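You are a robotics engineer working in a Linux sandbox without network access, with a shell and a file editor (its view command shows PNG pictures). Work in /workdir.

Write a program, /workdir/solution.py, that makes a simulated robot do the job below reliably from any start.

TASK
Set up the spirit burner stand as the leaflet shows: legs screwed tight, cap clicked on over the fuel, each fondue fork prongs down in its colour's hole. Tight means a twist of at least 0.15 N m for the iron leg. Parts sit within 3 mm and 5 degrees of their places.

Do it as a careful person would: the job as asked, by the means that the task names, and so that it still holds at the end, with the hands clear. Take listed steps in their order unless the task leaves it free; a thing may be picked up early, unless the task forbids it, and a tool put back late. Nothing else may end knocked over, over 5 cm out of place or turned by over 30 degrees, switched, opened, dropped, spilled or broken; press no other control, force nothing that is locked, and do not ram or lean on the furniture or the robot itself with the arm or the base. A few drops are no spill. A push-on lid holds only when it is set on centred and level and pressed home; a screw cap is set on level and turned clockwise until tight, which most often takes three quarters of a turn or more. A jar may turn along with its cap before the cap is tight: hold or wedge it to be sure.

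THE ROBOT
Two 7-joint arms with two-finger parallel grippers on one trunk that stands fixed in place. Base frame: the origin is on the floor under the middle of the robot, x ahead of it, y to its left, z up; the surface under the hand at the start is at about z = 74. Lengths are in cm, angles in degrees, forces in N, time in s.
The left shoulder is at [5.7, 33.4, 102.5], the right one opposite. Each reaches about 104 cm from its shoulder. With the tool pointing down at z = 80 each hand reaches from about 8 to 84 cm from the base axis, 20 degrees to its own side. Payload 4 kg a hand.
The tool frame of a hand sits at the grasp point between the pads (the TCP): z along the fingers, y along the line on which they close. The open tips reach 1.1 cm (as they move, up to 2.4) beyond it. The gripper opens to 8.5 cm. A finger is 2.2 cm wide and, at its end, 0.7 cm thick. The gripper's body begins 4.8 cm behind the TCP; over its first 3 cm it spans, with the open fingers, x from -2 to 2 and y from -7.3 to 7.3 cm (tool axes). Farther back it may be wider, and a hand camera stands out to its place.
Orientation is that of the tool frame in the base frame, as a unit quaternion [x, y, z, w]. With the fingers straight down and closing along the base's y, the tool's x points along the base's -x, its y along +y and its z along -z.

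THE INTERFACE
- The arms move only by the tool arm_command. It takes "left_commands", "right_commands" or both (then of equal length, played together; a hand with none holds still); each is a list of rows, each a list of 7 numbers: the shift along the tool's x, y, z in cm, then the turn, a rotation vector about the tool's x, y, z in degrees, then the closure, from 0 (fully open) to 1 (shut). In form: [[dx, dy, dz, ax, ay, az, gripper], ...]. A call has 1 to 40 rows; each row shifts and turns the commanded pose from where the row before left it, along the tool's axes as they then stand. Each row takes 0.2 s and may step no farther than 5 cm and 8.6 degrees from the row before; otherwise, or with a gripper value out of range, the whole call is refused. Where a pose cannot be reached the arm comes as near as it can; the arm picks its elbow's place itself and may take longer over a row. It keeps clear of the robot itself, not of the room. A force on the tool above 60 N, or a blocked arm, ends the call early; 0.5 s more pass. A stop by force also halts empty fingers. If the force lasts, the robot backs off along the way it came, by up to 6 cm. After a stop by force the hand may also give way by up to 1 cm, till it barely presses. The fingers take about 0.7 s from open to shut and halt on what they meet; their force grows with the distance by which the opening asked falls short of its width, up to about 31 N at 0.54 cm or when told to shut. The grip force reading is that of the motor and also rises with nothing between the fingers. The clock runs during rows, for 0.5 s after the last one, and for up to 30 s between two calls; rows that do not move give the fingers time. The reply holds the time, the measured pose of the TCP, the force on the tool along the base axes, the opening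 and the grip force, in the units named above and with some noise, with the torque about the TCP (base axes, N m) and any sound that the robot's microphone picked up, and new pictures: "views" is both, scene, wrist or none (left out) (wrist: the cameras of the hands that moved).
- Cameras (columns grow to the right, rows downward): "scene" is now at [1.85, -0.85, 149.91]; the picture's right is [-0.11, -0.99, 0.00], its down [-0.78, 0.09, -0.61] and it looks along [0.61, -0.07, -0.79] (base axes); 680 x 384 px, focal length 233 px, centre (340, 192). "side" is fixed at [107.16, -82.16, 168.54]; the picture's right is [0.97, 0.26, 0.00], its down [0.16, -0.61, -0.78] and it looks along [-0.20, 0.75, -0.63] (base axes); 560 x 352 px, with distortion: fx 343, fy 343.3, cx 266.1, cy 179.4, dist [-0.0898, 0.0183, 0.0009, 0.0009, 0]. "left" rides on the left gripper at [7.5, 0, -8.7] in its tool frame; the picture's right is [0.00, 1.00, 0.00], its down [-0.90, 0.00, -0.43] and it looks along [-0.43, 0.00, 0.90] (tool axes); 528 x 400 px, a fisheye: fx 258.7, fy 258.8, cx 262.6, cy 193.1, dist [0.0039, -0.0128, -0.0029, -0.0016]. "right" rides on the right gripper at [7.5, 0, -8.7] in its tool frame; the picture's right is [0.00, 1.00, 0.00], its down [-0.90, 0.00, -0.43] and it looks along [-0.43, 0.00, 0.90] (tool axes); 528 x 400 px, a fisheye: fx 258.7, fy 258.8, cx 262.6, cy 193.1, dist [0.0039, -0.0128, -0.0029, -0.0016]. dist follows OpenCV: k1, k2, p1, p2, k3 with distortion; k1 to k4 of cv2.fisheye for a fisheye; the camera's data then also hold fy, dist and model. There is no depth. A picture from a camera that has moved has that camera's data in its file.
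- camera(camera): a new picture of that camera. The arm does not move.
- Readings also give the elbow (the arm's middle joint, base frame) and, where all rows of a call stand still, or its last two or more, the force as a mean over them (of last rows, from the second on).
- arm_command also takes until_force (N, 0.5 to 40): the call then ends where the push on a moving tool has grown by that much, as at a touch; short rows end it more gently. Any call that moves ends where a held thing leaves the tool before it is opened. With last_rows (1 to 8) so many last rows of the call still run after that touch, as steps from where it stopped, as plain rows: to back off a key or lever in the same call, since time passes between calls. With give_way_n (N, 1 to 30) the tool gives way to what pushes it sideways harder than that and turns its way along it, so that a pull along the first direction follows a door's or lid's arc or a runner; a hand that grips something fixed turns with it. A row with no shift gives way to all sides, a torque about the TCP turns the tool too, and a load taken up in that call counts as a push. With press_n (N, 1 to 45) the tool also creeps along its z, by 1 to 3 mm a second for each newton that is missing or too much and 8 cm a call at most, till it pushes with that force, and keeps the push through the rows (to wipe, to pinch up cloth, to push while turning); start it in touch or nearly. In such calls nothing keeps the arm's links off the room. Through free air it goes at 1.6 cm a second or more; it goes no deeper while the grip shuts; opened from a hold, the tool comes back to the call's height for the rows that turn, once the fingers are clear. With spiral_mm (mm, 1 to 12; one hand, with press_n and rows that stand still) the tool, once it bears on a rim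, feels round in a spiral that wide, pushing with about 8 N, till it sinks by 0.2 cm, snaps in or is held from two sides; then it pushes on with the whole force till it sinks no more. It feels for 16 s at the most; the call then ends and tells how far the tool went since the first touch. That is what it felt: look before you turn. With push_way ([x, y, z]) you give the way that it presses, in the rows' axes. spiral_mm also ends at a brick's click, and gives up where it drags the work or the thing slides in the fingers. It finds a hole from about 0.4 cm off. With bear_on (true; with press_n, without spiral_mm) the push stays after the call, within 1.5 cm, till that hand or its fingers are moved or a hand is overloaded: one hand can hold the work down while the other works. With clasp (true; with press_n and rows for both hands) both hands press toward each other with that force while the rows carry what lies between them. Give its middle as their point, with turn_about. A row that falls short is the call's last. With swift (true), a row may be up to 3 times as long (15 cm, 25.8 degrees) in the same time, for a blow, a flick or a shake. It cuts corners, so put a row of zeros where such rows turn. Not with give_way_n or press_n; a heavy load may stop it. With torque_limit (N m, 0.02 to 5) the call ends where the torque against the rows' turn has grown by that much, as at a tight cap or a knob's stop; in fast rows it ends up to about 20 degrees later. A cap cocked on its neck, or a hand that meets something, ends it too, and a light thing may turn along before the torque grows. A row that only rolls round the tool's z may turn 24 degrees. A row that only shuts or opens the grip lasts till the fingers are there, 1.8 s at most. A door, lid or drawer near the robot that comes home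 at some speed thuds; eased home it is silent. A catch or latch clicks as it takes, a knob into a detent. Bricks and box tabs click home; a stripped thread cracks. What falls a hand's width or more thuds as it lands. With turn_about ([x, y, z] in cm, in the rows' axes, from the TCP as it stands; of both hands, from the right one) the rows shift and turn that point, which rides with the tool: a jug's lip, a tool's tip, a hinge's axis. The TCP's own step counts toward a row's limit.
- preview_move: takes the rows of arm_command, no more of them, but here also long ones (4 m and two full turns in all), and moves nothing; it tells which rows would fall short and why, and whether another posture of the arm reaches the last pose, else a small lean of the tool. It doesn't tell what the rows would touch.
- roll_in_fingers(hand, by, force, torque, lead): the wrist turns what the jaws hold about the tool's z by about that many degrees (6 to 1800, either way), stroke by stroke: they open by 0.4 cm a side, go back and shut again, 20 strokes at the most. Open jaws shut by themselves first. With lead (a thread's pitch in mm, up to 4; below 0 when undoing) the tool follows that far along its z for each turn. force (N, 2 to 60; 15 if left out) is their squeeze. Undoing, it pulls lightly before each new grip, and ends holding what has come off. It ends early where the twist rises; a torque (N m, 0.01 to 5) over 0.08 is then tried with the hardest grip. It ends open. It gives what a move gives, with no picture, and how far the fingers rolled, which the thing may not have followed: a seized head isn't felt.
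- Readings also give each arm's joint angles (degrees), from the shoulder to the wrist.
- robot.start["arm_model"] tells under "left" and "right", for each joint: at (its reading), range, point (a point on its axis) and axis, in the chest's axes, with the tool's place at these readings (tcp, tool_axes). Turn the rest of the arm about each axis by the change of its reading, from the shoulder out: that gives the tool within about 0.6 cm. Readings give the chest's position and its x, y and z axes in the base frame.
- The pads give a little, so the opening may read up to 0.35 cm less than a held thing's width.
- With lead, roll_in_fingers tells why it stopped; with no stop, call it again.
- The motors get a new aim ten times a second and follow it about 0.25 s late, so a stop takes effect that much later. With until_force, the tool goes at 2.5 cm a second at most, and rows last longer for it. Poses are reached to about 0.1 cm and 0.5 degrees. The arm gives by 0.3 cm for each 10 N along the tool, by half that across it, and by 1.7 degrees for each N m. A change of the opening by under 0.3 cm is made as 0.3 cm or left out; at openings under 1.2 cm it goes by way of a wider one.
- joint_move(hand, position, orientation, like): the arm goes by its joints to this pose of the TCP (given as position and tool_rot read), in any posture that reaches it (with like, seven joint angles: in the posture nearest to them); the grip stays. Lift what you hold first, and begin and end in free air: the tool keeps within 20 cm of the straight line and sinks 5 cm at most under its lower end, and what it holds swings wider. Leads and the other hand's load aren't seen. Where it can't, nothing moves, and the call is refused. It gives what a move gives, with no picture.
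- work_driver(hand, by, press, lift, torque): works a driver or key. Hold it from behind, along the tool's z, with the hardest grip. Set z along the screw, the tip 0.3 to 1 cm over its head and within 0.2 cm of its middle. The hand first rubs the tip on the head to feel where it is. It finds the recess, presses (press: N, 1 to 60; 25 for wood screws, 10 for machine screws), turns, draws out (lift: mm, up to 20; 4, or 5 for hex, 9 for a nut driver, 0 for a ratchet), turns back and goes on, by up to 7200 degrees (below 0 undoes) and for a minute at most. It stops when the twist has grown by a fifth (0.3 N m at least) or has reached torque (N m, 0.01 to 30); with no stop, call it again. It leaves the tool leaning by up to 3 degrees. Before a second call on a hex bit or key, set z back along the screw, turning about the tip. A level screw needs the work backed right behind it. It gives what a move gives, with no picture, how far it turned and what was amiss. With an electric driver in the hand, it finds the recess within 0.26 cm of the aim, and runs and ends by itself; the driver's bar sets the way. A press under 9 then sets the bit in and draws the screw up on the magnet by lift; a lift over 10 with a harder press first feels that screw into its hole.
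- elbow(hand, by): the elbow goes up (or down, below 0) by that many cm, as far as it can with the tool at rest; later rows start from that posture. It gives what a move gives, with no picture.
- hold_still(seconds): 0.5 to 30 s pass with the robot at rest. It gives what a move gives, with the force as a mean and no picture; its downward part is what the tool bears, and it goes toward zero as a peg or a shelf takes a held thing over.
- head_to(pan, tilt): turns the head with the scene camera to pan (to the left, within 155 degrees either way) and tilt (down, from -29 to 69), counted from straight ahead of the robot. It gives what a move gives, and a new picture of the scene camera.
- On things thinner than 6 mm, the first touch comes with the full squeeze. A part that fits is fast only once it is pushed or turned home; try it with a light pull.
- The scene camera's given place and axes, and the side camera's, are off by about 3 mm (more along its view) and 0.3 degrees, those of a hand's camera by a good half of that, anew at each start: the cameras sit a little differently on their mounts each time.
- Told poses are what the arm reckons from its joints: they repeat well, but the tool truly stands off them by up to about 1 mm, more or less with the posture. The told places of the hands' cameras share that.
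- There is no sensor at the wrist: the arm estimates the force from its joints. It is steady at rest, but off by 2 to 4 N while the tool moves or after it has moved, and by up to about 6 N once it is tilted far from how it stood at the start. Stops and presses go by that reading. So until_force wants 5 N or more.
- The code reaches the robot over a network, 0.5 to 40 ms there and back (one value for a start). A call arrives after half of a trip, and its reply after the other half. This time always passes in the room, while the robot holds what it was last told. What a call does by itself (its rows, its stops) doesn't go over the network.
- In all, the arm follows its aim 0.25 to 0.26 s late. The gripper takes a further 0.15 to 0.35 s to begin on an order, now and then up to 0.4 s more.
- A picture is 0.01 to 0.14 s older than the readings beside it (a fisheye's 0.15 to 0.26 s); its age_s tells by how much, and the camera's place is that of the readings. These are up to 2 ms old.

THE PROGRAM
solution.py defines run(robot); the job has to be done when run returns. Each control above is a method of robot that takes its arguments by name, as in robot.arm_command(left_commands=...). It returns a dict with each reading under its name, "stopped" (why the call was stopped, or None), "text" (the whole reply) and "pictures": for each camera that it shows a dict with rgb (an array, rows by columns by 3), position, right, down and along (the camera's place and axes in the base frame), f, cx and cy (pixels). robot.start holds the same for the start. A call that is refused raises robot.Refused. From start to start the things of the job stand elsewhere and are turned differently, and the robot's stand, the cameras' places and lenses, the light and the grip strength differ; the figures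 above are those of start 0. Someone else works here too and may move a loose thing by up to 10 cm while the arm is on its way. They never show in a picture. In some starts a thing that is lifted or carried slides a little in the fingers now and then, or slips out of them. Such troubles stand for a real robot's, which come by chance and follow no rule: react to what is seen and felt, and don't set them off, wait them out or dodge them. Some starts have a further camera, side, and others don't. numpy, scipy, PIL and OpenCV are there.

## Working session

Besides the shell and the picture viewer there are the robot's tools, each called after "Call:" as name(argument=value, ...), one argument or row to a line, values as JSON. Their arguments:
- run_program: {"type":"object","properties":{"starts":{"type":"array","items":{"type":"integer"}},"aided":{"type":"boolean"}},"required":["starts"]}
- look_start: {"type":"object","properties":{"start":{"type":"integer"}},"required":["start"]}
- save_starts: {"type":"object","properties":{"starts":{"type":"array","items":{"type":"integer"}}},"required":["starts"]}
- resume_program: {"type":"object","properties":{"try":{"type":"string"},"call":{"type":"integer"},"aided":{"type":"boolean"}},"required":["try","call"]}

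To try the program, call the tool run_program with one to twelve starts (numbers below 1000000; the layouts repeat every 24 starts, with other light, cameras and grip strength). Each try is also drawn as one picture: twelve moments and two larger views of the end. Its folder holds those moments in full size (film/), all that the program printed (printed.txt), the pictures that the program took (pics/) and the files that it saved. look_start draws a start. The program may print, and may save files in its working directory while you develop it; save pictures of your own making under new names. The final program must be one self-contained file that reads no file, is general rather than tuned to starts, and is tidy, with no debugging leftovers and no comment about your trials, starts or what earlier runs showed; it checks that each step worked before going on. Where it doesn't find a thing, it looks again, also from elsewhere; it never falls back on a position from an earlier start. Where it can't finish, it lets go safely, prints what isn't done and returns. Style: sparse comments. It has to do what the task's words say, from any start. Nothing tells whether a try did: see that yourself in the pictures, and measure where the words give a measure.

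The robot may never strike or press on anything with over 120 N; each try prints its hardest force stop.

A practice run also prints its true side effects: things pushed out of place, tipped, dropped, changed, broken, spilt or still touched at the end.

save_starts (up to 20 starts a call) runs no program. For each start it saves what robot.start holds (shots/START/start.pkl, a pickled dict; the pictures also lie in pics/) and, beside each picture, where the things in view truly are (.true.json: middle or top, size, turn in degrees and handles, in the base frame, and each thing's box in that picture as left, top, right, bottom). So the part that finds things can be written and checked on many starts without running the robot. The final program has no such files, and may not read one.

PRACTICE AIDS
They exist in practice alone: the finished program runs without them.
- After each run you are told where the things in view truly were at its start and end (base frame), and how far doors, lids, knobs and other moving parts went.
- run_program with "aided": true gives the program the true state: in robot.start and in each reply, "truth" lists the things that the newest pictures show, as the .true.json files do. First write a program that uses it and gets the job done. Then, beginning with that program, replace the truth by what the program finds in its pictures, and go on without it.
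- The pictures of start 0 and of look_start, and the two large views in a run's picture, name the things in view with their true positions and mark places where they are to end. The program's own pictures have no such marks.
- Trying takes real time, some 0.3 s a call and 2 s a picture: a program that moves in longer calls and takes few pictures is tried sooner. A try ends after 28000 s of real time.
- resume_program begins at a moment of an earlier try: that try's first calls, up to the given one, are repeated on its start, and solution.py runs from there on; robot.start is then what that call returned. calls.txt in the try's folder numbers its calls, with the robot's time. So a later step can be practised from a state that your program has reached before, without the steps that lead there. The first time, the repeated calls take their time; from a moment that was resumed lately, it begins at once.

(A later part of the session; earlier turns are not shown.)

```bash
cd /workdir && cat src/l_job.py src/z_run.py dev_log.py
```

```text
class Step:
    """A part and its place on the anchor.

    It is lowered from rise, can first meet something at entry and is in when under leeway, all above that place.
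    """

    def __init__(self, part, anchor, place, rise, entry, leeway, finish=None):
        self.part, self.anchor, self.place, self.finish = part, anchor, place, finish
        self.rise, self.entry, self.leeway = rise, entry, leeway
        self.finished = False

    @property
    def pose(self):
        return self.anchor.pose @ self.place

    def goal(self):
        return Goal(self.part.places(self.pose), self.rise, isinstance(self.part, Leg))

    def is_met(self, extra_height=0.0):
        """Whether the part, as last seen, is in its place."""
        part, off = self.part, self.pose.inverse() @ self.part.pose
        return (norm(off.p[:2]) < part.tolerance and abs(off.p[2]) < part.tolerance + extra_height
                and between(off.z, UP) < 10 and abs(wrap(off.yaw, part.symmetry)) < 4.5)


class Job:
    def __init__(self, robot):
        self.link, self.world = Link(robot), World()
        self.arms = left, right = [Arm(hand, self.link, self.world) for hand in HANDS]
        left.other, right.other = right, left
        self.sight, self.chooser = Sight(self.world, self.arms), Chooser(self.world, self.arms)
        self.finder = Finder(self.link, self.world, self.arms, self.sight, self.chooser)
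        self.handler = Handler(self.world, self.sight, self.chooser)
        world, board = self.world, self.world.board
        self.steps = [Step(world.cup, board, flat(2 * UP), 9, 0.7, 0.4),
                      Step(world.tin, world.cup, flat(0.4 * UP), 9, 2.0, 1.1),
                      Step(world.cap, world.cup, flat(1.4 * UP), 9, 1.8, 0.6, self.click),
                      *(Step(leg, board, flat(stud), 5.5, 0.8, 0.66, self.screw) for leg, stud in zip(world.legs, Board.studs)),
                      Step(world.ring, board, flat(10.5 * UP), 4.5, 0.9, 0.45),
                      Step(world.pot, world.ring, flat(0.82 * UP), 4.5, 0.8, 0.4),
                      *(Step(fork, board, flat(Board.holes[fork.colour] - 5 * UP), 8, 5, 2.0, self.prop) for fork in world.forks)]

    def run(self):
        tasks = [("look over the table", self.begin),
                 *((f"fit the {step.part.name}", lambda step=step: self.fit(step)) for step in self.steps),
                 ("check the stand", self.review)]
        for number, (name, task) in enumerate(tasks):
            if not self.insist(task):
                print("Not done:", "; ".join(name for name, _ in tasks[number:]))
                break
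        self.insist(self.stand_clear)

    def insist(self, task, attempts=8):
        for _ in range(attempts):
            try:
                task()
                return True
            except Exception as trouble:
                print(f"{self.link.readings['clock']:.0f} s: {trouble}")
                self.recover()
        return False

    def recover(self):
        for arm in self.arms:
            try:
                if arm.load and not arm.load.fast:
                    self.handler.put_aside(arm)
                elif not arm.is_parked:
                    arm.release(min(arm.opening + 1.5, 8.5))
                    arm.line(arm.pose.back(5), 1.5, until_force=12)
            except Exception as trouble:
                print(trouble)

    def stand_clear(self):
        for arm in self.arms:
            arm.park()

    def begin(self):
        for arm in self.arms:
            if not arm.is_parked:
                arm.line(Pose(at_height(arm.pose.p, 107), arm.pose.R))
                arm.look()
        view = self.finder.head_view()
        for arm in self.arms:
            arm.look()
        self.sight.find_table(view)

    def fetch_board(self):
        """Slides the board nearer if a hand could not turn a leg on every stud."""
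        world, chooser = self.world, self.chooser
        for _ in range(8):
            self.finder.find(world.board)
            if chooser.stretch(world.board.pose) < 72.2 or all(leg.home for leg in world.legs):
                return
            shift, in_the_way = chooser.board_shift()
            if not in_the_way:
                self.handler.drag(chooser.drag(shift))
                continue
            part = in_the_way[0]
            plan = chooser.staging(part, part.laid, False, keep_out=chooser.board_sweep(shift))
            if not plan:
                raise Failed(f"the {part.name} cannot be moved out of the board's way")
            self.handler.move(part, plan)
        raise Failed("the board does not come within reach")

    def way_to(self, step):
        """A transfer that takes the part to its place, after moving it to where that can be done."""
        part, chooser = step.part, self.chooser
        for _ in range(7):
            self.finder.find(part)
            goal, is_leg = step.goal(), isinstance(part, Leg)
            lies = is_leg and part.pose.z[2] < 0.7
            plan = None if lies else chooser.transfer(part, goal, True)
            if plan:
                return plan
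            plan = chooser.staging(part, part.stood if is_leg else part.laid, lies, goal)
            plan = plan or lies and chooser.staging(part, part.laid, False)
            if plan:
                self.handler.move(part, plan)
            elif not self.make_room(part, step.pose.p):
                break
        raise Failed(f"no way is found to bring the {part.name} to its place")

    def make_room(self, part, place):
        """Moves away the loose part that is nearest to this one or to its place; tells whether it could."""
        def gap(points):
            return np.minimum(norm((points - part.centre)[..., :2]), norm((points - place)[..., :2])).min(-1) - 13

        loose = [other for other in self.world.known([part]) if isinstance(other, Part) and other.home is None]
        for other in sorted(loose, key=lambda other: gap(other.pose @ other.skin)):
            plan = gap(other.pose @ other.skin) < 0 and self.chooser.staging(other, other.laid, False, keep_out=gap)
            if plan:
                self.handler.move(other, plan)
                return True
        return False

    def fit(self, step):
        part, world, handler = step.part, self.world, self.handler
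        self.finder.refresh()
        self.fetch_board()
        if part is world.pot:
            step.place = flat(step.place.p, world.board.pose.yaw + 230 - world.ring.pose.yaw)
        part.hints += [step.pose] * step.finished
        self.finder.find(part)
        if step.finished and step.is_met():
            return self.fasten(step)
        step.finished, on_stud = False, isinstance(part, Leg) and step.is_met(step.leeway)
        plan = self.way_to(step)
        arm, step.place = plan.arm, step.anchor.pose.inverse() @ plan.goal
        if on_stud:
            handler.take(part, plan)
        else:
            handler.pick(part, plan)
            arm.travel(plan.above_goal, plan.way)
            self.link.sounds.clear()
            self.insert(arm, step)
        if step.finish:
            step.finish(arm)
        step.finished = True
        handler.let_go(arm)
        self.verify(step, arm.look())

    def insert(self, arm, step):
        part, handler = step.part, self.handler
        for beyond in (0, 0, 0.2, -0.2):
            self.aim(arm, step)
            height = handler.lower(arm, step.pose + beyond * unit(np.cross(arm.pose.R[:, 1], UP)), step.entry)
            if -0.5 < height < step.leeway:
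                return
            if 0 < height < step.entry + 0.5 and not isinstance(part, Fork):
                held = handler.feel(arm)
                if part.pose.p[2] - step.pose.p[2] < step.leeway + 0.25 * held:
                    return
            arm.line(arm.pose + (step.pose.p[2] + step.rise - part.pose.p[2]) * UP)
        raise Failed(f"the {part.name} does not go into its place")

    def aim(self, arm, step):
        """Measures the held part and its place, from above it and again from close over it."""
        world, part, anchor, views = self.world, step.part, step.anchor, []
        for height in (None, step.entry + 1.0):
            if height is not None:
                self.handler.bring_to(arm, step.pose + height * UP)
            view = arm.look()
            self.handler.check_load(arm, view)
            for solid in part.solids:
                view.hide(part.pose @ solid.skin())
            views.append(view)
            if not self.follow_board(views, [part]):
                world.board.sure = False
                if not self.sight.locate(world.board, view):
                    raise Failed("the board is not where it was")
                views = [view]
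            if anchor is not world.board:
                fit = self.sight.fit(anchor, views, world.board.pose @ anchor.home, [0.06, 0.06, 0, 0, 0, 0], (2.5, 2), skip=[part])
                anchor.pose = fit.pose if fit.score > 0.5 else anchor.pose

    def follow_board(self, views, skip=()):
        """Corrects the board's pose, which should not have changed much; false if it is plainly not there."""
        board = self.world.board
        fit = self.sight.fit(board, views, board.pose, [0.3, 0.3, 0, 0, 0, 1], (10, *NARROW), skip=skip)
        if fit.score > 0.5:
            self.world.put(board, fit.pose)
        return fit.score > 0.5 or fit.count < 40

    def fasten(self, step):
        """From now on the part goes along with the board."""
        part = step.part
        part.pose = part.pose if isinstance(part, (Pot, Fork)) else step.pose
        part.home = self.world.board.pose.inverse() @ part.pose

    def verify(self, step, view=None):
        """Checks by sight that the part has stayed in its place; returns the view that shows it."""
        part, used = step.part, []
        for _ in range(4):
            part.pose, part.home = step.pose, None
            if view is None:
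                arm, joints = self.chooser.viewpoint(part, used)
                if arm is None:
                    break
                view = self.finder.view_from(arm, joints)
            if self.follow_board([view]):
                part.pose = step.pose
                if self.sight.locate(part, view, 0) and step.is_met():
                    self.fasten(step)
                    return view
            used.append(view.pose.p)
            view = None
        part.sure = self.world.board.sure = False
        raise Failed(f"the {part.name} is not seen in its place")

    def review(self):
        """Looks again at the parts that stand loose, and refits any that has left its place."""
        view = None
        for step in self.steps:
            if step.part.home is None:
                view = self.fit(step)
            elif isinstance(step.part, (Pot, Fork)):
                view = self.verify(step, view)

    def click(self, arm):
        for force in (32, 42):
            if "snap" not in " ".join(self.link.sounds):
                arm.rows(np.zeros((8, 6)), press_n=force)
        if "snap" not in " ".join(self.link.sounds):
            raise Failed("the cap does not click")
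        arm.line(arm.pose + 0.05 * UP)

    def screw(self, arm):
        """Turns the leg till it is tight; between bouts the fingers go back to the middle of its collar."""
        arm.load.fast, height = True, self.world.board.pose.p[2] + Board.studs[0, 2] + Leg.collar + 1.5
        for bout in range(5):
            text = arm.call("roll_in_fingers", hand=arm.hand, by=1800, force=25, torque=0.22, lead=0.8)["text"]
            slip = re.search(r"at about ([\d.]+) N m", text)
            if "rose to the torque" in text or bout > 1 and slip and float(slip[1]) > 0.165:
                return
            if abs(arm.pose.p[2] - height) > 0.4:
                arm.grip(Leg.width + 0.8)
                arm.line(Pose(at_height(arm.pose.p, height), arm.pose.R), 0.5, until_force=9)
        raise Failed("the leg does not get tight")

    def prop(self, arm):
        """Brings the fork's points to the side of the hole on which it leans, so that it stays upright."""
        fork = arm.load.part.pose
        for aside, up in ((0, 0.4), (0.75, 0.4), (0.75, 0.05)):
            self.handler.bring_to(arm, fork @ Pose([aside, 0, up]))


def run(robot):
    Job(robot).run()


import pickle, sys, time, traceback
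np.set_printoptions(precision=2, suppress=True, linewidth=200)
LOG = open("log.txt", "w", buffering=1)
STATE = {}
def log(*a):
    print(f"[{STATE['link'].readings['clock']:.0f}s c{STATE.get('n', 0)}]", *a, file=LOG)
def wrap_method(cls, name, after=None, before=None):
    old = getattr(cls, name)
    def new(self, *a, **k):
        if before: before(self, *a, **k)
        r = old(self, *a, **k)
        if after: after(self, r, *a, **k)
        return r
    setattr(cls, name, new)
def _call(self, r, control, **k):
    STATE["n"] = STATE.get("n", 0) + 1
    if control == "camera": STATE["pic"] = STATE["n"]
    if r.get("heard"): log("  heard", r["heard"], control)
    if r["stopped"] and "until_force" not in k: log("  stopped", control, r["stopped"])
    if "spiral_mm" in k: log("  spiral", [l for l in r["text"].split("\n") if "touch" in l or "sank" in l or "stopped" in l])
    if control == "camera" and "truth" in r: STATE["truth"] = r["truth"]
    if r["stopped"] and "left the tool" in r["stopped"]: STATE["watch"] = [a.load.part.name for a in STATE["job"].arms if a.load]
    if STATE.get("watch") and k.get("camera") == "scene" and "truth" in r:
        log("  LANDED", [(t["name"], t["centre"], t["tilt"]) for t in r["truth"] if STATE["watch"][0].split()[0 if "fork" in STATE["watch"][0] or "leg" in STATE["watch"][0] else -1] in t["name"]]); STATE["watch"] = None
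    if control == "roll_in_fingers":
        log("  roll", r[k["hand"] + "_position"], [l for l in r["text"].split("\n") if not l.startswith(("left", "right", "chest", "head p", "clock", "truth"))][:6])
wrap_method(Link, "call", _call)
_swing = Arm.swing
def swing(self, q):
    try: return _swing(self, q)
    except Failed as e:
        log("  SWING", e, self.joints, q, self.pose.p, self.planner.pose(q).p); raise
Arm.swing = swing
def _fit(self, f, thing, views, pose, slack, reaches, frame=None, skip=()):
    if frame is not None and slack[3] != 3 or skip:
        log("    fit", thing.name, "hand" if frame is not None else "aim", f"{f.score:.2f}/{f.count}", f.shift, "sd", f.spread)
        keep(thing, views[-1], f, "fit")
wrap_method(Sight, "fit", _fit)
KEEP = open("views.pkl", "wb")
def keep(thing, v, f, kind):
    pickle.dump(dict(n=STATE["pic"], name=thing.name, kind=kind, cam=(v.pose.p, v.pose.R), tool=(v.tool.p, v.tool.R), pose=(f.pose.p, f.pose.R),
                     edges=f.edges[:, :3].astype(np.float32), found=getattr(f, "found", None), score=f.score, truth=STATE.get("truth"), free=cv2.imencode(".png", v.free)[1],
                     png=cv2.imencode(".png", v.rgb.astype(np.uint8))[1] if STATE.get("kept") != STATE["pic"] else None,
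                     lens=(v.focal, v.centre, v.lens), world={t.name: (t.pose.p, t.pose.R) for t in STATE["job"].world.known()}), KEEP)
    STATE["kept"] = STATE["pic"]; KEEP.flush()
for _n in ("leaning", "nearby"): wrap_method(Sight, _n, lambda s, r, *a: setattr(s, "last", r))
def _loc0(self, thing, view, reach=13): STATE["was"] = thing.pose
def _loc(self, ok, thing, view, reach=13):
    f = self.last
    log("  locate", thing.name, ok, f"{f.score:.2f}/{f.count}", "at", f.pose @ thing.pivot, "by", f.pose @ thing.pivot - STATE["was"] @ thing.pivot, f"{norm(STATE['was'].twist_to(f.pose)):.1f}deg")
    keep(thing, view, f, "locate")
wrap_method(Sight, "locate", _loc, _loc0)
wrap_method(Sight, "survey", lambda s, r, v, *a, **k: log("survey unsure:", [(t.name, (t.pose @ t.pivot)[:2].round().tolist()) for t in s.world.things if not t.sure and t.pose is not None and t.outline], "missing:", [t.name for t in s.world.things if t.pose is None]))
wrap_method(Handler, "grasp", lambda s, r, part, plan: log("  grasped", plan.arm.opening), lambda s, part, plan: log("grasp", part.name, plan.arm.hand, f"cost {plan.cost:.1f} tilt {between((part.pose @ plan.grip).z, -UP):.0f}", "to", plan.goal.p))
wrap_method(Handler, "lower", lambda s, r, arm, pose, entry: log(f"  LOWERED {arm.load.part.name} {r:.2f}", "off", (arm.load.part.pose.p - pose.p)[:2], "F", arm.read("force")))
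wrap_method(Job, "fasten", lambda s, r, step: log("DONE", step.part.name, step.part.home.p, f"{step.part.home.yaw:.1f} lean {between(step.part.home.z, UP):.1f}"))
def _print(*a):
    log("!!", *a); _p(*a)
    e = sys.exc_info()[1]
    if e is not None and not isinstance(e, Failed): log(traceback.format_exc()); _p("BUG", traceback.format_exc()[-500:])
_p, print_ = print, _print
def run(robot):
    if RESUME: robot.start.setdefault("arm_model", RESUME["model"])
    job = STATE["job"] = Job(robot); STATE["link"] = job.link
    job.steps = job.steps[:STEPS]
    globals()["print"] = lambda *a, **k: _p(*a, **k) if k else _print(*a)
    t = time.process_time()
    if RESUME:
        for th in job.world.things:
            if th.name in RESUME["world"]: th.pose, th.sure = Pose(*map(np.array, RESUME["world"][th.name])), True
        done = RESUME["done"]
        for st in job.steps[:done]: st.part.home = job.world.board.pose.inverse() @ st.part.pose
        job.steps = job.steps[done:]
        STATE["n"] = 0; job.link.readings["arm_model"] = RESUME["model"]
    try: job.run()
    except Exception: print(traceback.format_exc()[-1200:])
    _p(f"end {job.link.readings['clock']:.0f} s, cpu {time.process_time() - t:.0f} s, calls {STATE['n']}")
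```

```bash
cd /workdir && cat src/g_arm.py src/i_choice.py
```

```text
class Slipped(Failed):
    pass


class Link:
    """The robot, with its newest readings."""

    def __init__(self, robot):
        self.robot, self.readings, self.sounds = robot, dict(robot.start), []

    def call(self, control, **arguments):
        try:
            reply = getattr(self.robot, control)(**arguments)
        except self.robot.Refused as refusal:
            raise Failed(f"{control} was refused: {refusal}") from None
        self.readings.update(reply)
        if reply.get("heard"):
            self.sounds.append(str(reply["heard"]))
        return reply


GRIPPER_EDGES = np.concatenate([
    segment(np.multiply(a, mirror), np.multiply(b, mirror), np.multiply(out, mirror), DARK, norm(np.subtract(a, b)) / 5.5)
    for mirror in ((1, 1, 1), (1, -1, 1))
    for a, b, out in (((0.7, -4.26, 1.04), (-0.4, -4.26, 1.04), Y), ((-1.01, -4.26, 0.16), (-1.02, -4.26, -2.05), Y),
                      ((0.86, -5.48, -0.26), (0.78, -5.54, -1.92), -Y), ((1.27, -7.28, -4.52), (1.23, -7.09, -6.33), -Y),
                      ((1.93, -2.75, -5.18), (1.97, -2.27, -5.74), Y), ((1.92, -3.51, -6.04), (1.9, -2.88, -6.79), -Y),
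                      ((-1.08, -6.04, -5.06), (-1.1, -5.87, -6.39), Y), ((1.36, -1.31, -5.07), (1.36, -0.79, -5.07), UP),
                      ((1.35, -0.53, -5.12), (1.39, -0.13, -5.25), UP))])


class Arm:
    def __init__(self, hand, link, world):
        start = link.readings
        chest = Pose(start["chest position"], np.array(start["chest axes"]).T)
        self.hand, self.link, self.world = hand, link, world
        self.planner = Planner(hand, Kinematics(start["arm_model"][hand], chest), world)
        self.other, self.load = None, None
        self.closure = 1 - min(self.opening / 8.5, 1)
        self.mount, self.own_views = MOUNT, []
        self.rng = np.random.default_rng(1)

    def read(self, name):
        return np.array(self.link.readings[f"{self.hand}_{name}"], float)

    @property
    def pose(self):
        return Pose(self.read("position"), Rotation.from_quat(self.read("tool_rot")).as_matrix())

    @property
    def joints(self):
        return self.read("joint angles")

    @property
    def opening(self):
        return float(self.read("opening"))

    @property
    def is_parked(self):
        return joint_distance(self.joints, self.planner.parked) < 15

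    def spheres(self, joints=None):
        points, radii, _, _ = self.planner.links((self.joints if joints is None else joints)[None])
        return np.c_[points[0], radii]

    def call(self, control, **arguments):
        reply = self.link.call(control, **arguments)
        if self.load and not self.load.fast:
            part = self.load.part
            if self.opening < 0.6 * self.load.hold.width - 0.1:
                self.load, part.sure = None, False
                raise Slipped(f"the {part.name} slipped out of the fingers")
            part.pose = self.pose @ self.load.in_tool
        return reply

    def rows(self, rows, **options):
        rows = [[*map(float, row), float(self.closure)] for row in rows]
        for first in range(0, len(rows), 40):
            reply = self.call("arm_command", **{f"{self.hand}_commands": rows[first:first + 40]}, **options)
            if reply["stopped"]:
                break
        return reply

    def line(self, goal, step=2.0, **options):
        """Moves straight; tells whether it was stopped on the way."""
        start = self.pose
        twist, shift = start.twist_to(goal), goal.p - start.p
        count = int(max(norm(shift) / step, norm(twist) / 6)) + 1
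        rows = [[*start.toward(goal, i / count).R.T @ shift / count, *twist / count] for i in range(count)]
        return bool(self.rows(rows, **options)["stopped"])

    def settle(self, goal):
        """Works off what the last move left over; tells whether the tool bears on something."""
        free = self.read("force")
        for _ in range(4):
            if norm(goal.p - self.pose.p) < 0.025 and norm(self.pose.twist_to(goal)) < 0.15:
                break
            self.line(goal)
            if norm(self.read("force") - free) > 9:
                return True
        return False

    def grip(self, opening):
        self.closure = float(np.clip(1 - opening / 8.5, 0, 1))
        self.rows(np.zeros((2, 6)))

    def release(self, opening):
        self.load = None
        self.grip(opening)

    def travel(self, goal, planned=()):
        """Goes to these joint angles by a free way; where a swing fails, by another."""
        for attempt in range(4):
            if joint_distance(self.joints, goal) < 0.3:
                return
            way = Roadmap(self.planner, self.joints, goal, self.opening, self.load, self.other.spheres()).route(self.rng, planned)
            planned = ()
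            try:
                if not way:
                    raise Failed(f"the {self.hand} arm finds no free way")
                for stop in way:
                    for q in np.linspace(self.joints, stop, attempt + 2)[1:]:
                        self.swing(q)
                return
            except Failed as trouble:
                if isinstance(trouble, Slipped) or attempt == 3:
                    raise

    def swing(self, q):
        pose = self.planner.pose(q)
        reply = self.call("joint_move", hand=self.hand, position=pose.p.tolist(), like=q.tolist(),
                          orientation=Rotation.from_matrix(pose.R).as_quat().tolist())
        if reply["stopped"]:
            raise Failed(f"the {self.hand} arm was stopped: {reply['stopped']}")

    def park(self):
        if not self.is_parked:
            self.travel(self.planner.parked)

    def look(self):
        self.call("hold_still", seconds=0.5)
        picture = self.call("camera", camera=self.hand)["pictures"][self.hand]
        if self.opening > 8.45 and len(self.own_views) < 8:
            self.calibrate(picture)
        return View(picture, self.mount, self.opening)

    def calibrate(self, picture):
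        """Finds how the camera sits on the hand from the open gripper's outline."""
        view = View(picture)
        view.pose = MOUNT
        self.own_views.append(view)
        slack = [0.25, 0.25, 0.3, 0.2, 0.2, 0.2]
        fit = Fit(self.own_views, lambda eye: GRIPPER_EDGES, HERE, slack, (18, 10, 5, 3, 2), HERE)
        if fit.score > 0.5:
            self.mount = fit.pose.inverse() @ MOUNT


HOVER, LIFT = 8.0, 4.0
HANDY = vec(54, 0, TABLE)


def distinct(poses):
    """The different poses, and which of them each given one is."""
    keys = np.round([np.r_[pose.p * 5, pose.R.ravel() * 20] + 0.317 for pose in poses])
    _, first, which = np.unique(keys, axis=0, return_index=True, return_inverse=True)
    return [poses[i] for i in first], which.ravel()


def aimed_at(point, distance, yaw, tilt):
    """The tool pose whose camera sees the point from that far."""
    R = tool_axes(yaw, tilt)
    return Pose(point - R @ (MOUNT @ (distance * unit([0, -0.1, 1]))), R)


class Transfer:
    """An arm, its hold and grip on the part, the goal, the postures above both ends and a way between them."""
    drop, way = 0.0, ()

    def __init__(self, cost, arm, hold, grip, goal, above_part, above_goal):
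        self.cost, self.arm, self.hold, self.grip, self.goal = cost, arm, hold, grip, goal
        self.above_part, self.above_goal = above_part, above_goal


class Goal:
    """Poses for a part, the height from which it is lowered there, and whether the hand twirls it."""

    def __init__(self, poses, rise=LIFT, twirl=False, costs=0.0):
        self.poses, self.rise, self.twirl, self.costs = poses, rise, twirl, np.reshape(costs, (-1, 1))


class Chooser:
    """Chooses arms, grips, viewpoints and free spots."""

    def __init__(self, world, arms):
        self.world, self.arms = world, arms

    def rate(self, arm, poses, grips, run, hands, skip, near):
        tools, which = distinct([pose @ grip for pose in poses for grip in grips])
        others = arm.other.spheres(arm.other.planner.parked)
        cost, joints = arm.planner.postures([run(tool) for tool in tools], hands, others, near, skip)
        return cost[which].reshape(len(poses), -1), joints[which].reshape(len(poses), -1, 7)

    def skipped(self, part):
        if part is self.world.board:
            return [Board.plate, Board.seat]
        return [part, self.world.rest] if isinstance(part, Fork) else [part]

    def grip_costs(self, part, hold):
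        """Grips like those that have failed cost more."""
        return hold.costs + [sum(norm(grip.twist_to(bad)) < 25 for bad in part.spoilt) ** 2 / 2 for grip in hold.grips]

    def picks(self, arm, part, poses, hold):
        """The cost of taking the part from each pose by each grip, and the posture above it."""
        jaws = hand_spheres(hold.gape)
        cost, joints = self.rate(arm, poses, hold.grips, lambda tool: [tool.back(HOVER), tool.back(3), tool, tool + LIFT * UP],
                                 [(jaws, 0.8), *[(jaws, 0.2)] * 3], self.skipped(part), arm.joints)
        return cost + self.grip_costs(part, hold), joints

    def puts(self, arm, part, goal, hold, grips, near):
        """The cost of setting the part down in each pose by each grip, and the posture above it."""
        jaws = low = hand_spheres(min(hold.width + part.play, hold.gape))
        if goal.twirl:
            low = np.concatenate([np.c_[jaws[:, :3] @ turn(UP, a), jaws[:, 3]] for a in range(0, 360, 30)])
        cost, joints = self.rate(arm, goal.poses, grips, lambda tool: [tool + goal.rise * UP, tool, tool.back(HOVER - 2)],
                                 [(jaws, 0.6), (low, 0.15), (jaws, 0.3)], [part], near)
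        return cost + goal.costs, joints

    def transfer(self, part, goal, fine):
        """The best way to take the part to the goal, or None."""
        plans = []
        for arm, hold in itertools.product(self.arms, part.holds(part.pose, fine)):
            (first,), (starts,) = self.picks(arm, part, [part.pose], hold)
            first = first + 0.7 * (not arm.other.is_parked)
            good = [i for i in np.argsort(first)[:max(24, 1500 // len(goal.poses))] if np.isfinite(first[i])]
            if not good:
                continue
            second, ends = self.puts(arm, part, goal, hold, [hold.grips[i] for i in good], starts[good[0]])
            total = first[good] + second + joint_distance(starts[good], ends) / 120 + 2 * (starts[good, 5] * ends[..., 5] < 0)
            plans += [Transfer(total[i, j], arm, hold, hold.grips[good[j]], goal.poses[i], starts[good[j]], ends[i, j])
                      for i, j in np.argwhere(np.isfinite(total))]
        for _ in range(4):
            if not plans:
                break
            plan = min(plans, key=lambda plan: plan.cost)
            arm = plan.arm
            lifted = arm.planner.like(part.pose @ plan.grip + LIFT * UP, plan.above_part)
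            plan.way = Roadmap(arm.planner, lifted, plan.above_goal, plan.hold.width, Load(part, plan.grip.inverse(), plan.hold),
                               arm.other.spheres(arm.other.planner.parked)).route(arm.rng)
            if plan.way:
                return plan
            plans = [other for other in plans if other.arm is not arm or 50 < joint_distance(other.above_part, plan.above_part)
                     + joint_distance(other.above_goal, plan.above_goal)]
        return None

    def onward(self, part, poses, goal):
        """The cost of going on from each pose to the goal; with no goal, that of a fine hold alone."""
        level = [lying(pose.p, bearing(pose.z)) if pose.z[2] < 0.7 else pose for pose in poses]
        (hold,), totals = part.holds(level[0], True), []
        for arm in self.arms:
            ends = self.puts(arm, part, goal, hold, hold.grips, arm.planner.parked)[0].min(0) if goal else 0
            totals.append((self.picks(arm, part, level, hold)[0] + ends).min(1))
        return np.min(totals, 0)

    def spots(self, part, stances, keep_out=None):
        """Sets of free poses on the table, the handiest first."""
        world = self.world
        spots = lattice(np.arange(34, 78, 3.0), np.arange(-45, 46, 3.0), [TABLE])
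        spots = spots[world.room(spots[:, None] + UP, 0.0, [part]) >= 4]
        rank = norm((spots - HANDY) * [1.5, 1, 1]) + 0.5 * norm(spots - part.centre)
        while len(spots) and np.isfinite(rank.min()):
            spot = spots[np.argmin(rank)]
            rank[np.argmin(rank)] = np.inf
            poses = stances(spot)
            points = np.array([pose @ part.skin for pose in poses])
            free = world.room(points, 0.0, [part]) > 2.5
            free &= ((points[..., :2] > world.low + 3) & (points[..., :2] < world.high - 6)).all((1, 2))
            if keep_out is not None:
                free &= keep_out(points) > 2.5
            if free.any():
                rank[norm(spots - spot) < 5] = np.inf
                yield [pose for pose, good in zip(poses, free) if good]

    def staging(self, part, stances, fine, goal=None, keep_out=None):
        """The best way to take the part to a free spot from which the goal is in reach, or None."""
        if not any(np.isfinite(self.picks(arm, part, [part.pose], hold)[0]).any()
                   for arm in self.arms for hold in part.holds(part.pose, fine)):
            return None
        found = []
        for poses in itertools.islice(self.spots(part, stances, keep_out), 30):
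            costs = self.onward(part, poses, goal)
            good = np.flatnonzero(np.isfinite(costs))
            plan = self.transfer(part, Goal([poses[i] for i in good], costs=costs[good]), fine) if len(good) else None
            found += [plan] if plan else []
            if len(found) == 3:
                break
        return min(found, key=lambda plan: plan.cost, default=None)

    def way_down(self, arm):
        """A way to lay the held part on a free spot, as low as the fingers allow, or None."""
        part, hold, grip = arm.load.part, arm.load.hold, arm.load.in_tool.inverse()
        spots = list(itertools.islice(self.spots(part, lambda spot: part.laid(spot) + part.stood(spot)), 15))
        for drop, poses in itertools.product((0, 0.6, 1.2), spots):
            costs, ends = self.puts(arm, part, Goal([pose + drop * UP for pose in poses]), hold, [grip], arm.joints)
            if np.isfinite(costs.min()):
                plan = Transfer(costs.min(), arm, hold, grip, poses[np.argmin(costs)], None, ends[np.argmin(costs), 0])
                plan.drop = drop
                return plan
        return None

    def stretch(self, board_pose):
        """How far an arm must stretch to turn a leg on the farthest stud."""
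        wrists = board_pose @ Board.studs + 45 * UP
        return np.min([norm(wrists - arm.planner.chain.points[1]) for arm in self.arms], 0).max()

    def board_sweep(self, shift):
        """A measure of how near sets of points are to the board's way."""
        poses = [self.world.board.pose + part * shift for part in np.linspace(0, 1, 9)]
        return lambda points: np.min([Board.plate.distance(pose, points * [1, 1, 0] + (TABLE + 1) * UP).min(-1)
                                      for pose in poses], 0)

    def board_shift(self):
        """The handiest shift that brings all studs within reach, and the parts in its way."""
        world, options = self.world, []
        loose = [thing for thing in world.known([world.board]) if thing.home is None]
        for length, way in itertools.product(range(2, 25), range(100, 261, 10)):
            shift = length * heading(way)
            edge = (world.board.pose + shift) @ world.board.skin
            if self.stretch(world.board.pose + shift) < 71 and (edge[:, :2] > world.low + 1).all():
                gap = self.board_sweep(shift)
                hit = [thing for thing in loose if gap(thing.pose @ thing.skin) < 1.2]
                if all(isinstance(thing, Part) for thing in hit):
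                    options.append((length + 8 * len(hit), shift, hit))
        if not options:
            raise Failed("there is no room to bring the board nearer")
        return min(options, key=lambda option: option[0])[1:]

    def drag(self, shift):
        """The best way to take the board by its seat and slide it."""
        board, options = self.world.board, []
        (hold,) = board.holds(board.pose, False)
        jaws = hand_spheres(hold.gape)
        for arm in self.arms:
            (costs,), (joints,) = self.rate(
                arm, [board.pose], hold.grips, lambda tool: [tool.back(HOVER), tool, tool + shift, tool.back(HOVER) + shift],
                [(jaws, 0.5)] * 4, self.skipped(board), arm.joints)
            costs = costs + self.grip_costs(board, hold)
            best = np.argmin(costs)
            options.append(Transfer(costs[best], arm, hold, hold.grips[best], board.pose + shift, joints[best], None))
        plan = min(options, key=lambda option: option.cost)
        if not np.isfinite(plan.cost):
            raise Failed("no hand reaches the board")
        return plan

    def viewpoint(self, thing, used):
        """An arm and a posture for a close look at the thing, away from the eyes used before."""
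        point = thing.pose @ thing.pivot
        tools = [aimed_at(point, 19 + 0.6 * thing.radius, yaw, tilt) for yaw in range(0, 360, 30) for tilt in (-25, -5, 15, 35)]
        eyes = np.array([tool @ MOUNT.p for tool in tools])
        skin = thing.pose @ thing.skin[::max(1, len(thing.skin) // 30)] + 0.3 * UP
        costs = np.array([abs(between(eye - point, UP) - thing.slant) / 20
                          + 5 * (1 - self.world.in_sight(skin, eye, [thing]).mean())
                          + sum(4 * np.exp(-norm(eye - other) / 8) for other in used) for eye in eyes])
        return self.best_posture(tools, costs)

    def best_posture(self, tools, costs):
        options = []
        for arm in self.arms:
            (cost,), (joints,) = self.rate(arm, [HERE], tools, lambda tool: [tool], [(hand_spheres(8.5), 2.5)], (), arm.joints)
            cost = cost + costs + 0.7 * (not arm.other.is_parked)
            options.append((cost.min(), arm, joints[np.argmin(cost)]))
        cost, arm, joints = min(options, key=lambda option: option[0])
        return (arm, joints) if np.isfinite(cost) else (None, None)
```

```bash
cd /workdir && cat src/c_view.py src/d_solid.py; cat ed.py
```

```text
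MOUNT = Pose([7.505, 0, -8.74], np.array([[0, 1, 0], [-0.9028, 0, -0.43], [-0.43, 0, 0.9028]]).T)
MOUNT.R = Rotation.from_matrix(MOUNT.R).as_matrix()


def finger_tip(opening):
    """How far the finger tips reach beyond the TCP."""
    return np.interp(opening, [0, 1.7, 3.4, 5.1, 6.8, 8.5], [2.42, 2.42, 2.3, 2.06, 1.67, 1.1])


def box_edges(low, high, count=7):
    grid = np.array(list(itertools.product(np.linspace(0, 1, count), repeat=3)))
    grid = grid[((grid == 0) | (grid == 1)).sum(1) >= 2]
    return np.array(low) + grid * (np.array(high) - np.array(low))


class View:
    """One picture with its camera's geometry; a hand's view knows the tool's pose too."""

    def __init__(self, picture, mount=MOUNT, opening=None):
        self.rgb = np.asarray(picture["rgb"], np.float32)[..., :3]
        axes = np.array([picture["right"], picture["down"], picture["along"]], float).T
        self.pose = Pose(picture["position"], Rotation.from_matrix(axes).as_matrix())
        self.focal = vec(picture["f"], picture.get("fy", picture["f"]))
        self.centre = vec(picture["cx"], picture["cy"])
        self.lens = picture["dist"] if picture.get("model") == "fisheye" else None
        self.free = np.zeros(self.rgb.shape[:2], np.uint8)
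        self.free[2:-2, 2:-2] = 1
        self.tool = None
        if self.lens is not None:
            rows, columns = np.indices(self.free.shape)
            self.free[np.hypot(columns - self.centre[0], rows - self.centre[1]) > 262] = 0
            self.tool = self.pose @ MOUNT.inverse()
            self.pose = self.tool @ mount
            if opening is not None:
                self.hide_gripper(opening)

    def bent(self, angle):
        return angle * np.polyval([*self.lens[::-1], 1], angle * angle)

    def project(self, points):
        local = (np.asarray(points, float) - self.pose.p) @ self.pose.R
        if self.lens is None:
            return self.centre + self.focal * local[..., :2] / np.maximum(local[..., 2:], 1e-3)
        off = norm(local[..., :2]) + 1e-12
        angle = np.minimum(np.arctan2(off, local[..., 2]), 1.6)
        return self.centre + self.focal * local[..., :2] * (self.bent(angle) / off)[..., None]

    def rays(self, pixels):
        off = (np.asarray(pixels, float) - self.centre) / self.focal
        if self.lens is None:
            return unit(np.concatenate([off, np.ones_like(off[..., :1])], -1)) @ self.pose.R.T
        angle = radius = norm(off)[..., None] + 1e-9
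        for _ in range(8):
            angle = angle * radius / self.bent(angle)
        return np.concatenate([off / radius * np.sin(angle), np.cos(angle)], -1) @ self.pose.R.T

    def on_level(self, pixels, z):
        rays = self.rays(pixels)
        return self.pose.p + rays * (z - self.pose.p[2]) / np.minimum(rays[..., 2:], -1e-3)

    def sample(self, image, pixels):
        grid = np.clip(pixels, -9, 9999).astype(np.float32)
        shape, count = grid.shape[:-1], grid.size // 2
        grid = np.resize(grid, (count // 256 + 1, 256, 2))
        values = cv2.remap(image, grid, None, cv2.INTER_LINEAR).reshape(-1, *image.shape[2:])
        return values[:count].reshape(shape + image.shape[2:])

    def sees(self, pixels):
        return self.sample(self.free, pixels) > 0

    def hide(self, points, border=3):
        hull = cv2.convexHull(np.round(self.project(points)).astype(np.int32).clip(-3000, 3000))
        cv2.fillConvexPoly(self.free, hull, 0)
        cv2.polylines(self.free, [hull], True, 0, 2 * border + 1)

    def hide_gripper(self, opening):
        half, tip = opening / 2, finger_tip(opening)
        root = box_edges([-1.95, 0.6, -8], [1.95, 2.0, -7.5])
        knuckle = box_edges([-1.95, half + 0.3, tip - 5.2], [1.95, half + 1.4, tip - 4.1])
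        link = box_edges([-1.4, half + 1, tip - 5.6], [1.4, half + 3.2, tip - 4.2])
        parts = (box_edges([-1.1, half, tip - 3.8], [1.1, half + 0.8, tip]),
                 box_edges([-0.7, half + 0.5, tip - 4.5], [0.8, half + 1.5, tip - 0.9]),
                 np.r_[root, knuckle], np.r_[root + [0, 4.5, 0], link], np.r_[root, link],
                 box_edges([-1.7, 0, -8], [1.7, 2.6, -4.8]))
        for part, side in itertools.product(parts, (1, -1)):
            self.hide(self.tool @ (part * [1, side, 1]))


BRIGHT = vec(1, 1, 1) / 3
DARK = -BRIGHT


def edge(points, tangent, outward, tone):
    """Edge samples, one row each; a tone, or any of up to three, weighs the colours so that the inside is higher."""
    return np.hstack(np.broadcast_arrays(np.asarray(points, float), tangent, outward, *np.resize(tone, (3, 3))))


def moved(edges, pose):
    return np.c_[pose @ edges[:, :3], edges[:, 3:6] @ pose.R.T, edges[:, 6:9] @ pose.R.T, edges[:, 9:]]


def segment(a, b, outward, tone, spacing=0.4):
    a, b = np.array(a, float), np.array(b, float)
    parts = np.linspace(0, 1, max(2, int(norm(b - a) / spacing) + 1))[:, None]
    return edge(a + parts * (b - a), unit(b - a), outward, tone)


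def circle(radius, z, tone, centre=(0, 0), count=72, inward=False):
    out = heading(np.arange(count) * 360 / count)
    return edge(vec(*centre, z) + radius * out, np.cross(UP, out), -out if inward else out, tone)


def facing(edges, eye):
    """The cosine between each edge's outward way and the way to the eye."""
    return (unit(eye - edges[:, :3]) * edges[:, 6:9]).sum(1)


def wall(top, depth, eye):
    """The outline of a wall below its top edge: its foot where it faces the eye."""
    edges = top.copy()
    edges[facing(top, eye) > 0, 2] -= depth
    return edges


def wire(a, b, width, eye, spacing=0.3):
    """A thin shiny line, lighter or darker than what is behind it; it has no tone."""
    return segment(a, b, width * unit(np.cross(np.subtract(b, a), eye - np.array(a))), (0, 0, 0), spacing)


def edge_profiles(view, edges, pose, reach):
    """How sharply the tone falls outward across each edge, within reach pixels of it."""
    points = pose @ edges[:, :3]
    pixels = view.project(points)
    along = unit(view.project(points + 0.01 * edges[:, 3:6] @ pose.R.T) - pixels)
    normal = along[:, ::-1] * [1, -1]
    out = 100 * (normal * (view.project(points + 0.01 * edges[:, 6:9] @ pose.R.T) - pixels)).sum(1)
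    normal *= np.where(out < 0, -1, 1)[:, None]
    steps = np.arange(-reach - 3, reach + 3.1, 0.5)
    track = pixels[:, None] + steps[:, None] * normal[:, None]

    def across(track, along):
        return sum(view.sample(view.rgb, track + k * along[:, None]) for k in (-1, 0, 1)) / 3

    colours = across(track, along)
    tones = colours @ edges[:, 9:18].reshape(-1, 3, 3).transpose(0, 2, 1)
    fall = -5 * ndimage.gaussian_filter1d(tones, 1.6, axis=1, order=1, mode="nearest").min(2)
    thin = np.flatnonzero(~edges[:, 9:12].any(1))
    if len(thin):
        aside = (np.maximum(np.abs(out[thin]), 1.6)[:, None] * normal[thin])[:, None]
        left, right = (across(track[thin] + k * aside, along[thin]) for k in (1, -1))
        odd = np.minimum(norm(colours[thin] - left), norm(colours[thin] - right)) - norm(left - right) / 2
        width = np.clip(np.median(np.abs(out[thin])) * 0.6, 1, 5)
        fall[thin] = ndimage.gaussian_filter1d(np.maximum(odd, 0), width, axis=1, mode="nearest")
    level = ndimage.uniform_filter1d(colours.mean(2), 11, axis=1)
    fall = fall / (level + 25) * view.sees(track)
    return pixels, normal, steps[6:-6], fall[:, 6:-6], view.sees(pixels)


def nudged(pose, x, frame):
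    """The pose shifted (cm) and turned (degrees) along the axes of a frame and about its origin."""
    return pose.about(frame.p, Rotation.from_rotvec(frame.R @ x[3:6], degrees=True).as_matrix()) + frame.R @ x[:3]


class Fit:
    """Moves a model until its edges lie on those in the views; slack is the spread allowed in the frame."""

    def __init__(self, views, outline, pose, slack, reaches, frame, in_sight=None):
        spread = np.maximum(np.r_[slack, 0.2], 1e-5)
        x = np.zeros(7)
        self.pose, self.shift, self.spread = pose, x[:6], spread[:6]
        for reach in reaches:
            rows = [self.measure(view, outline, pose, x, frame, reach, in_sight) for view in views]
            J, miss, weight, self.edges = (np.concatenate(part) for part in zip(*rows))
            self.count = len(miss)
            if self.count < 12:
                self.score = 0.0
                return
            step = np.zeros(7)
            for scale in np.geomspace(max(reach / 2, 0.6), max(reach / 6, 0.45), 7):
                w = weight / (1 + ((miss - J @ step) / scale) ** 2) ** 2
                H = J.T @ (J * w[:, None]) + np.diag(spread ** -2.0)
                step = np.linalg.solve(H, J.T @ (w * miss) - x / spread ** 2)
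            x = x + step
            self.found = (np.abs(miss - J @ step) < 1.0) & (weight > 0.15)
            self.pose, self.score = nudged(pose, x, frame), self.found.mean()
            self.shift, self.spread = x[:6], np.sqrt(np.diag(np.linalg.inv(H)))[:6]

    @staticmethod
    def measure(view, outline, start, x, frame, reach, in_sight):
        pose = nudged(start, x, frame)
        edges = outline(pose.inverse() @ view.pose.p)
        pixels, normal, steps, fall, seen = edge_profiles(view, edges, pose, reach)
        if in_sight is not None:
            seen &= in_sight(pose @ edges[:, :3], view.pose.p)
        peaks = np.where((fall[:, 1:-1] >= fall[:, :-2]) & (fall[:, 1:-1] > fall[:, 2:]), fall[:, 1:-1], 0)
        best = 1 + np.argmax(peaks / (1 + (steps[1:-1] / reach) ** 2), 1)
        row = np.arange(len(edges))
        a, b, c = fall[row, best - 1], fall[row, best], fall[row, best + 1]
        miss = steps[best] + np.clip(0.25 * (a - c) / np.minimum(a - 2 * b + c, -1e-9), -0.3, 0.3) - x[6]
        strength = np.maximum(peaks[row, best - 1], 0)
        J = [((view.project(nudged(start, x + 0.01 * d, frame) @ edges[:, :3]) - pixels) * normal).sum(1) * 100
             for d in np.eye(7)[:6]]
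        weight = strength ** 2 / (strength ** 2 + 0.1 ** 2)
        return np.c_[np.array(J).T, np.ones(len(edges))][seen], miss[seen], weight[seen], edges[seen]


class Solid:
    """A box, or an upright drum, in the frame of its thing."""

    def __init__(self, low, high, drum=False, bevel=0.0, R=np.eye(3)):
        low, high = np.array(low, float), np.array(high, float)
        self.frame = Pose(R @ (low + high) / 2, R)
        self.half, self.drum, self.bevel = (high - low) / 2, drum, bevel

    def distance(self, pose, points):
        q = np.abs((pose @ self.frame).inverse() @ points)
        if self.drum:
            q = np.stack([np.hypot(q[..., 0], q[..., 1]), q[..., 2]], -1) - self.half[1:]
        else:
            q = q - self.half
        return norm(np.maximum(q, 0)) + np.minimum(q.max(-1), 0)

    def crossing(self, pose, points, eye):
        """Whether the line from the eye meets it before, and behind, each point."""
        local = (pose @ self.frame).inverse()
        a = local @ points
        d = unit(local @ eye - a) + 1e-9
        ends = np.sort([(-self.half - a) / d, (self.half - a) / d], 0)
        if self.drum:
            A, B = (d[:, :2] ** 2).sum(1), (a * d)[:, :2].sum(1)
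            root = np.sqrt(np.maximum(B * B - A * ((a[:, :2] ** 2).sum(1) - self.half[0] ** 2), 0))
            ends[:, :, :2] = np.array([(-B - root) / A, (-B + root) / A])[..., None]
        enter, leave = ends[0].max(1), ends[1].min(1)
        met = leave > enter + 0.02
        return met & (leave > 0.15), met & (enter < -0.15)

    def skin(self):
        """Points on its edges, 2 cm apart at the most."""
        steps = [np.linspace(-h, h, int(h) + 2) for h in self.half]
        if self.drum:
            ring = self.half[0] * heading(np.linspace(0, 360, int(3 * self.half[0]) + 4, endpoint=False))
            return self.frame @ np.concatenate([ring + z * UP for z in steps[2]])
        grid = np.array(list(itertools.product(*steps)))
        return self.frame @ grid[np.isclose(np.abs(grid), self.half).sum(1) >= 2]

    def outline(self, eye, tone, spacing=0.3):
        eye, core = self.frame.inverse() @ eye, self.half - self.bevel
        corners, lines = [], []
        if self.drum:
            out = heading(np.linspace(0, 360, int(2 * np.pi * core[0] / spacing) + 8, endpoint=False))
            corners = [(out * core[0] + end * core[2], np.cross(UP, out), out, end) for end in (UP, -UP)]
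            if norm(eye[:2]) > self.half[0]:
                spread = np.degrees(np.arccos(self.half[0] / norm(eye[:2])))
                for side in heading(bearing(eye) + vec(spread, -spread)):
                    middle, rise = side * self.half[0], UP * max(core[2] - 0.15, 0)
                    lines.append(segment(middle - rise, middle + rise + 1e-3 * UP, side, tone, spacing))
        else:
            for axis, s, t in itertools.product(range(3), (1, -1), (1, -1)):
                along, a, b = np.roll(np.eye(3), -axis, 0) * [[1], [s], [t]]
                steps = np.linspace(-1, 1, int(2 * core[axis] / spacing) + 3)[1:-1, None]
                corners.append(((a + b + steps * along) * core, along, a, b))
        for points, along, a, b in corners:
            to_a, to_b = (((eye - points) * n).sum(1, keepdims=True) for n in (a, b))
            out = unit(np.abs(to_b) * a + np.abs(to_a) * b)
            lines.append(edge(points + self.bevel * out, along, out, tone)[(to_a * to_b < 0)[:, 0]])
        return moved(np.concatenate(lines), self.frame)


def drum(radius, bottom, top, centre=(0, 0), bevel=0.0):
    x, y = centre
    return Solid([x - radius, y - radius, bottom], [x + radius, y + radius, top], True, bevel)


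HERE = Pose([0, 0, 0])


def unhidden(edges, eye, solids):
    for solid in solids:
        edges = edges[~solid.crossing(HERE, edges[:, :3], eye)[0]]
    return edges


class Lathe:
    """A turned shape: rows of radius and height from the foot upward."""

    def __init__(self, *profile):
        self.profile = np.array([(0, profile[0][1]), *profile, (0, profile[-1][1])], float)

    def first_met(self, points, ways):
        """The height at which each ray first runs into the shape, or -1."""
        track = points[:, None] + np.linspace(0.12, 10, 100)[:, None] * ways[:, None]
        radii = np.interp(track[..., 2], self.profile[:, 1], self.profile[:, 0], 0, 0)
        inside = norm(track[..., :2]) < radii - 0.02
        return np.where(inside.any(1), track[np.arange(len(track)), inside.argmax(1), 2], -1)

    def outline(self, eye, tone, spacing=0.2):
        """Its visible outline, and the height of what lies behind each edge."""
        lines, slopes = [], unit(np.diff(self.profile, axis=0))
        for (r, z), (next_r, next_z), (dr, dz) in zip(self.profile, self.profile[1:], slopes):
            cosine = (r + dr / dz * (eye[2] - z)) / norm(eye[:2]) if dz > 0 else 1
            for side in heading(bearing(eye) + np.degrees(np.arccos(cosine)) * vec(1, -1)) if abs(cosine) < 1 else ():
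                lines.append(segment(side * r + z * UP, side * next_r + next_z * UP, side * dz - dr * UP, tone, spacing)[1:-1])
        for (r, z), below, above in zip(self.profile[1:], slopes, slopes[1:]):
            rim = circle(r, z, tone, count=int(2 * np.pi * r / spacing) + 8)
            a, b = (rim[:, 6:9] * dz - dr * UP for dr, dz in (below, above))
            to_a, to_b = (((eye - rim[:, :3]) * n).sum(1, keepdims=True) for n in (a, b))
            rim[:, 6:9] = unit(np.abs(to_b) * a + np.abs(to_a) * b)
            lines.append(rim[(to_a * to_b < 0)[:, 0] & (below[0] * above[1] > below[1] * above[0])])
        edges = np.concatenate(lines)
        ways = unit(eye - edges[:, :3])
        seen = self.first_met(edges[:, :3], ways) < 0
        return edges[seen], self.first_met(edges[seen, :3], -ways[seen])
def sub(p,a,b,n=1):
    p='/workdir/src/'+p;s=open(p).read();assert s.count(a)>=1,(p,a);assert n!=1 or s.count(a)==1,(p,a,s.count(a));open(p,'w').write(s.replace(a,b))
def span(p,a,b,new):
    p='/workdir/src/'+p;s=open(p).read();assert s.count(a)==1,(p,a,s.count(a));i=s.index(a);j=s.index(b,i) if b else len(s);open(p,'w').write(s[:i]+new+s[j:])
```

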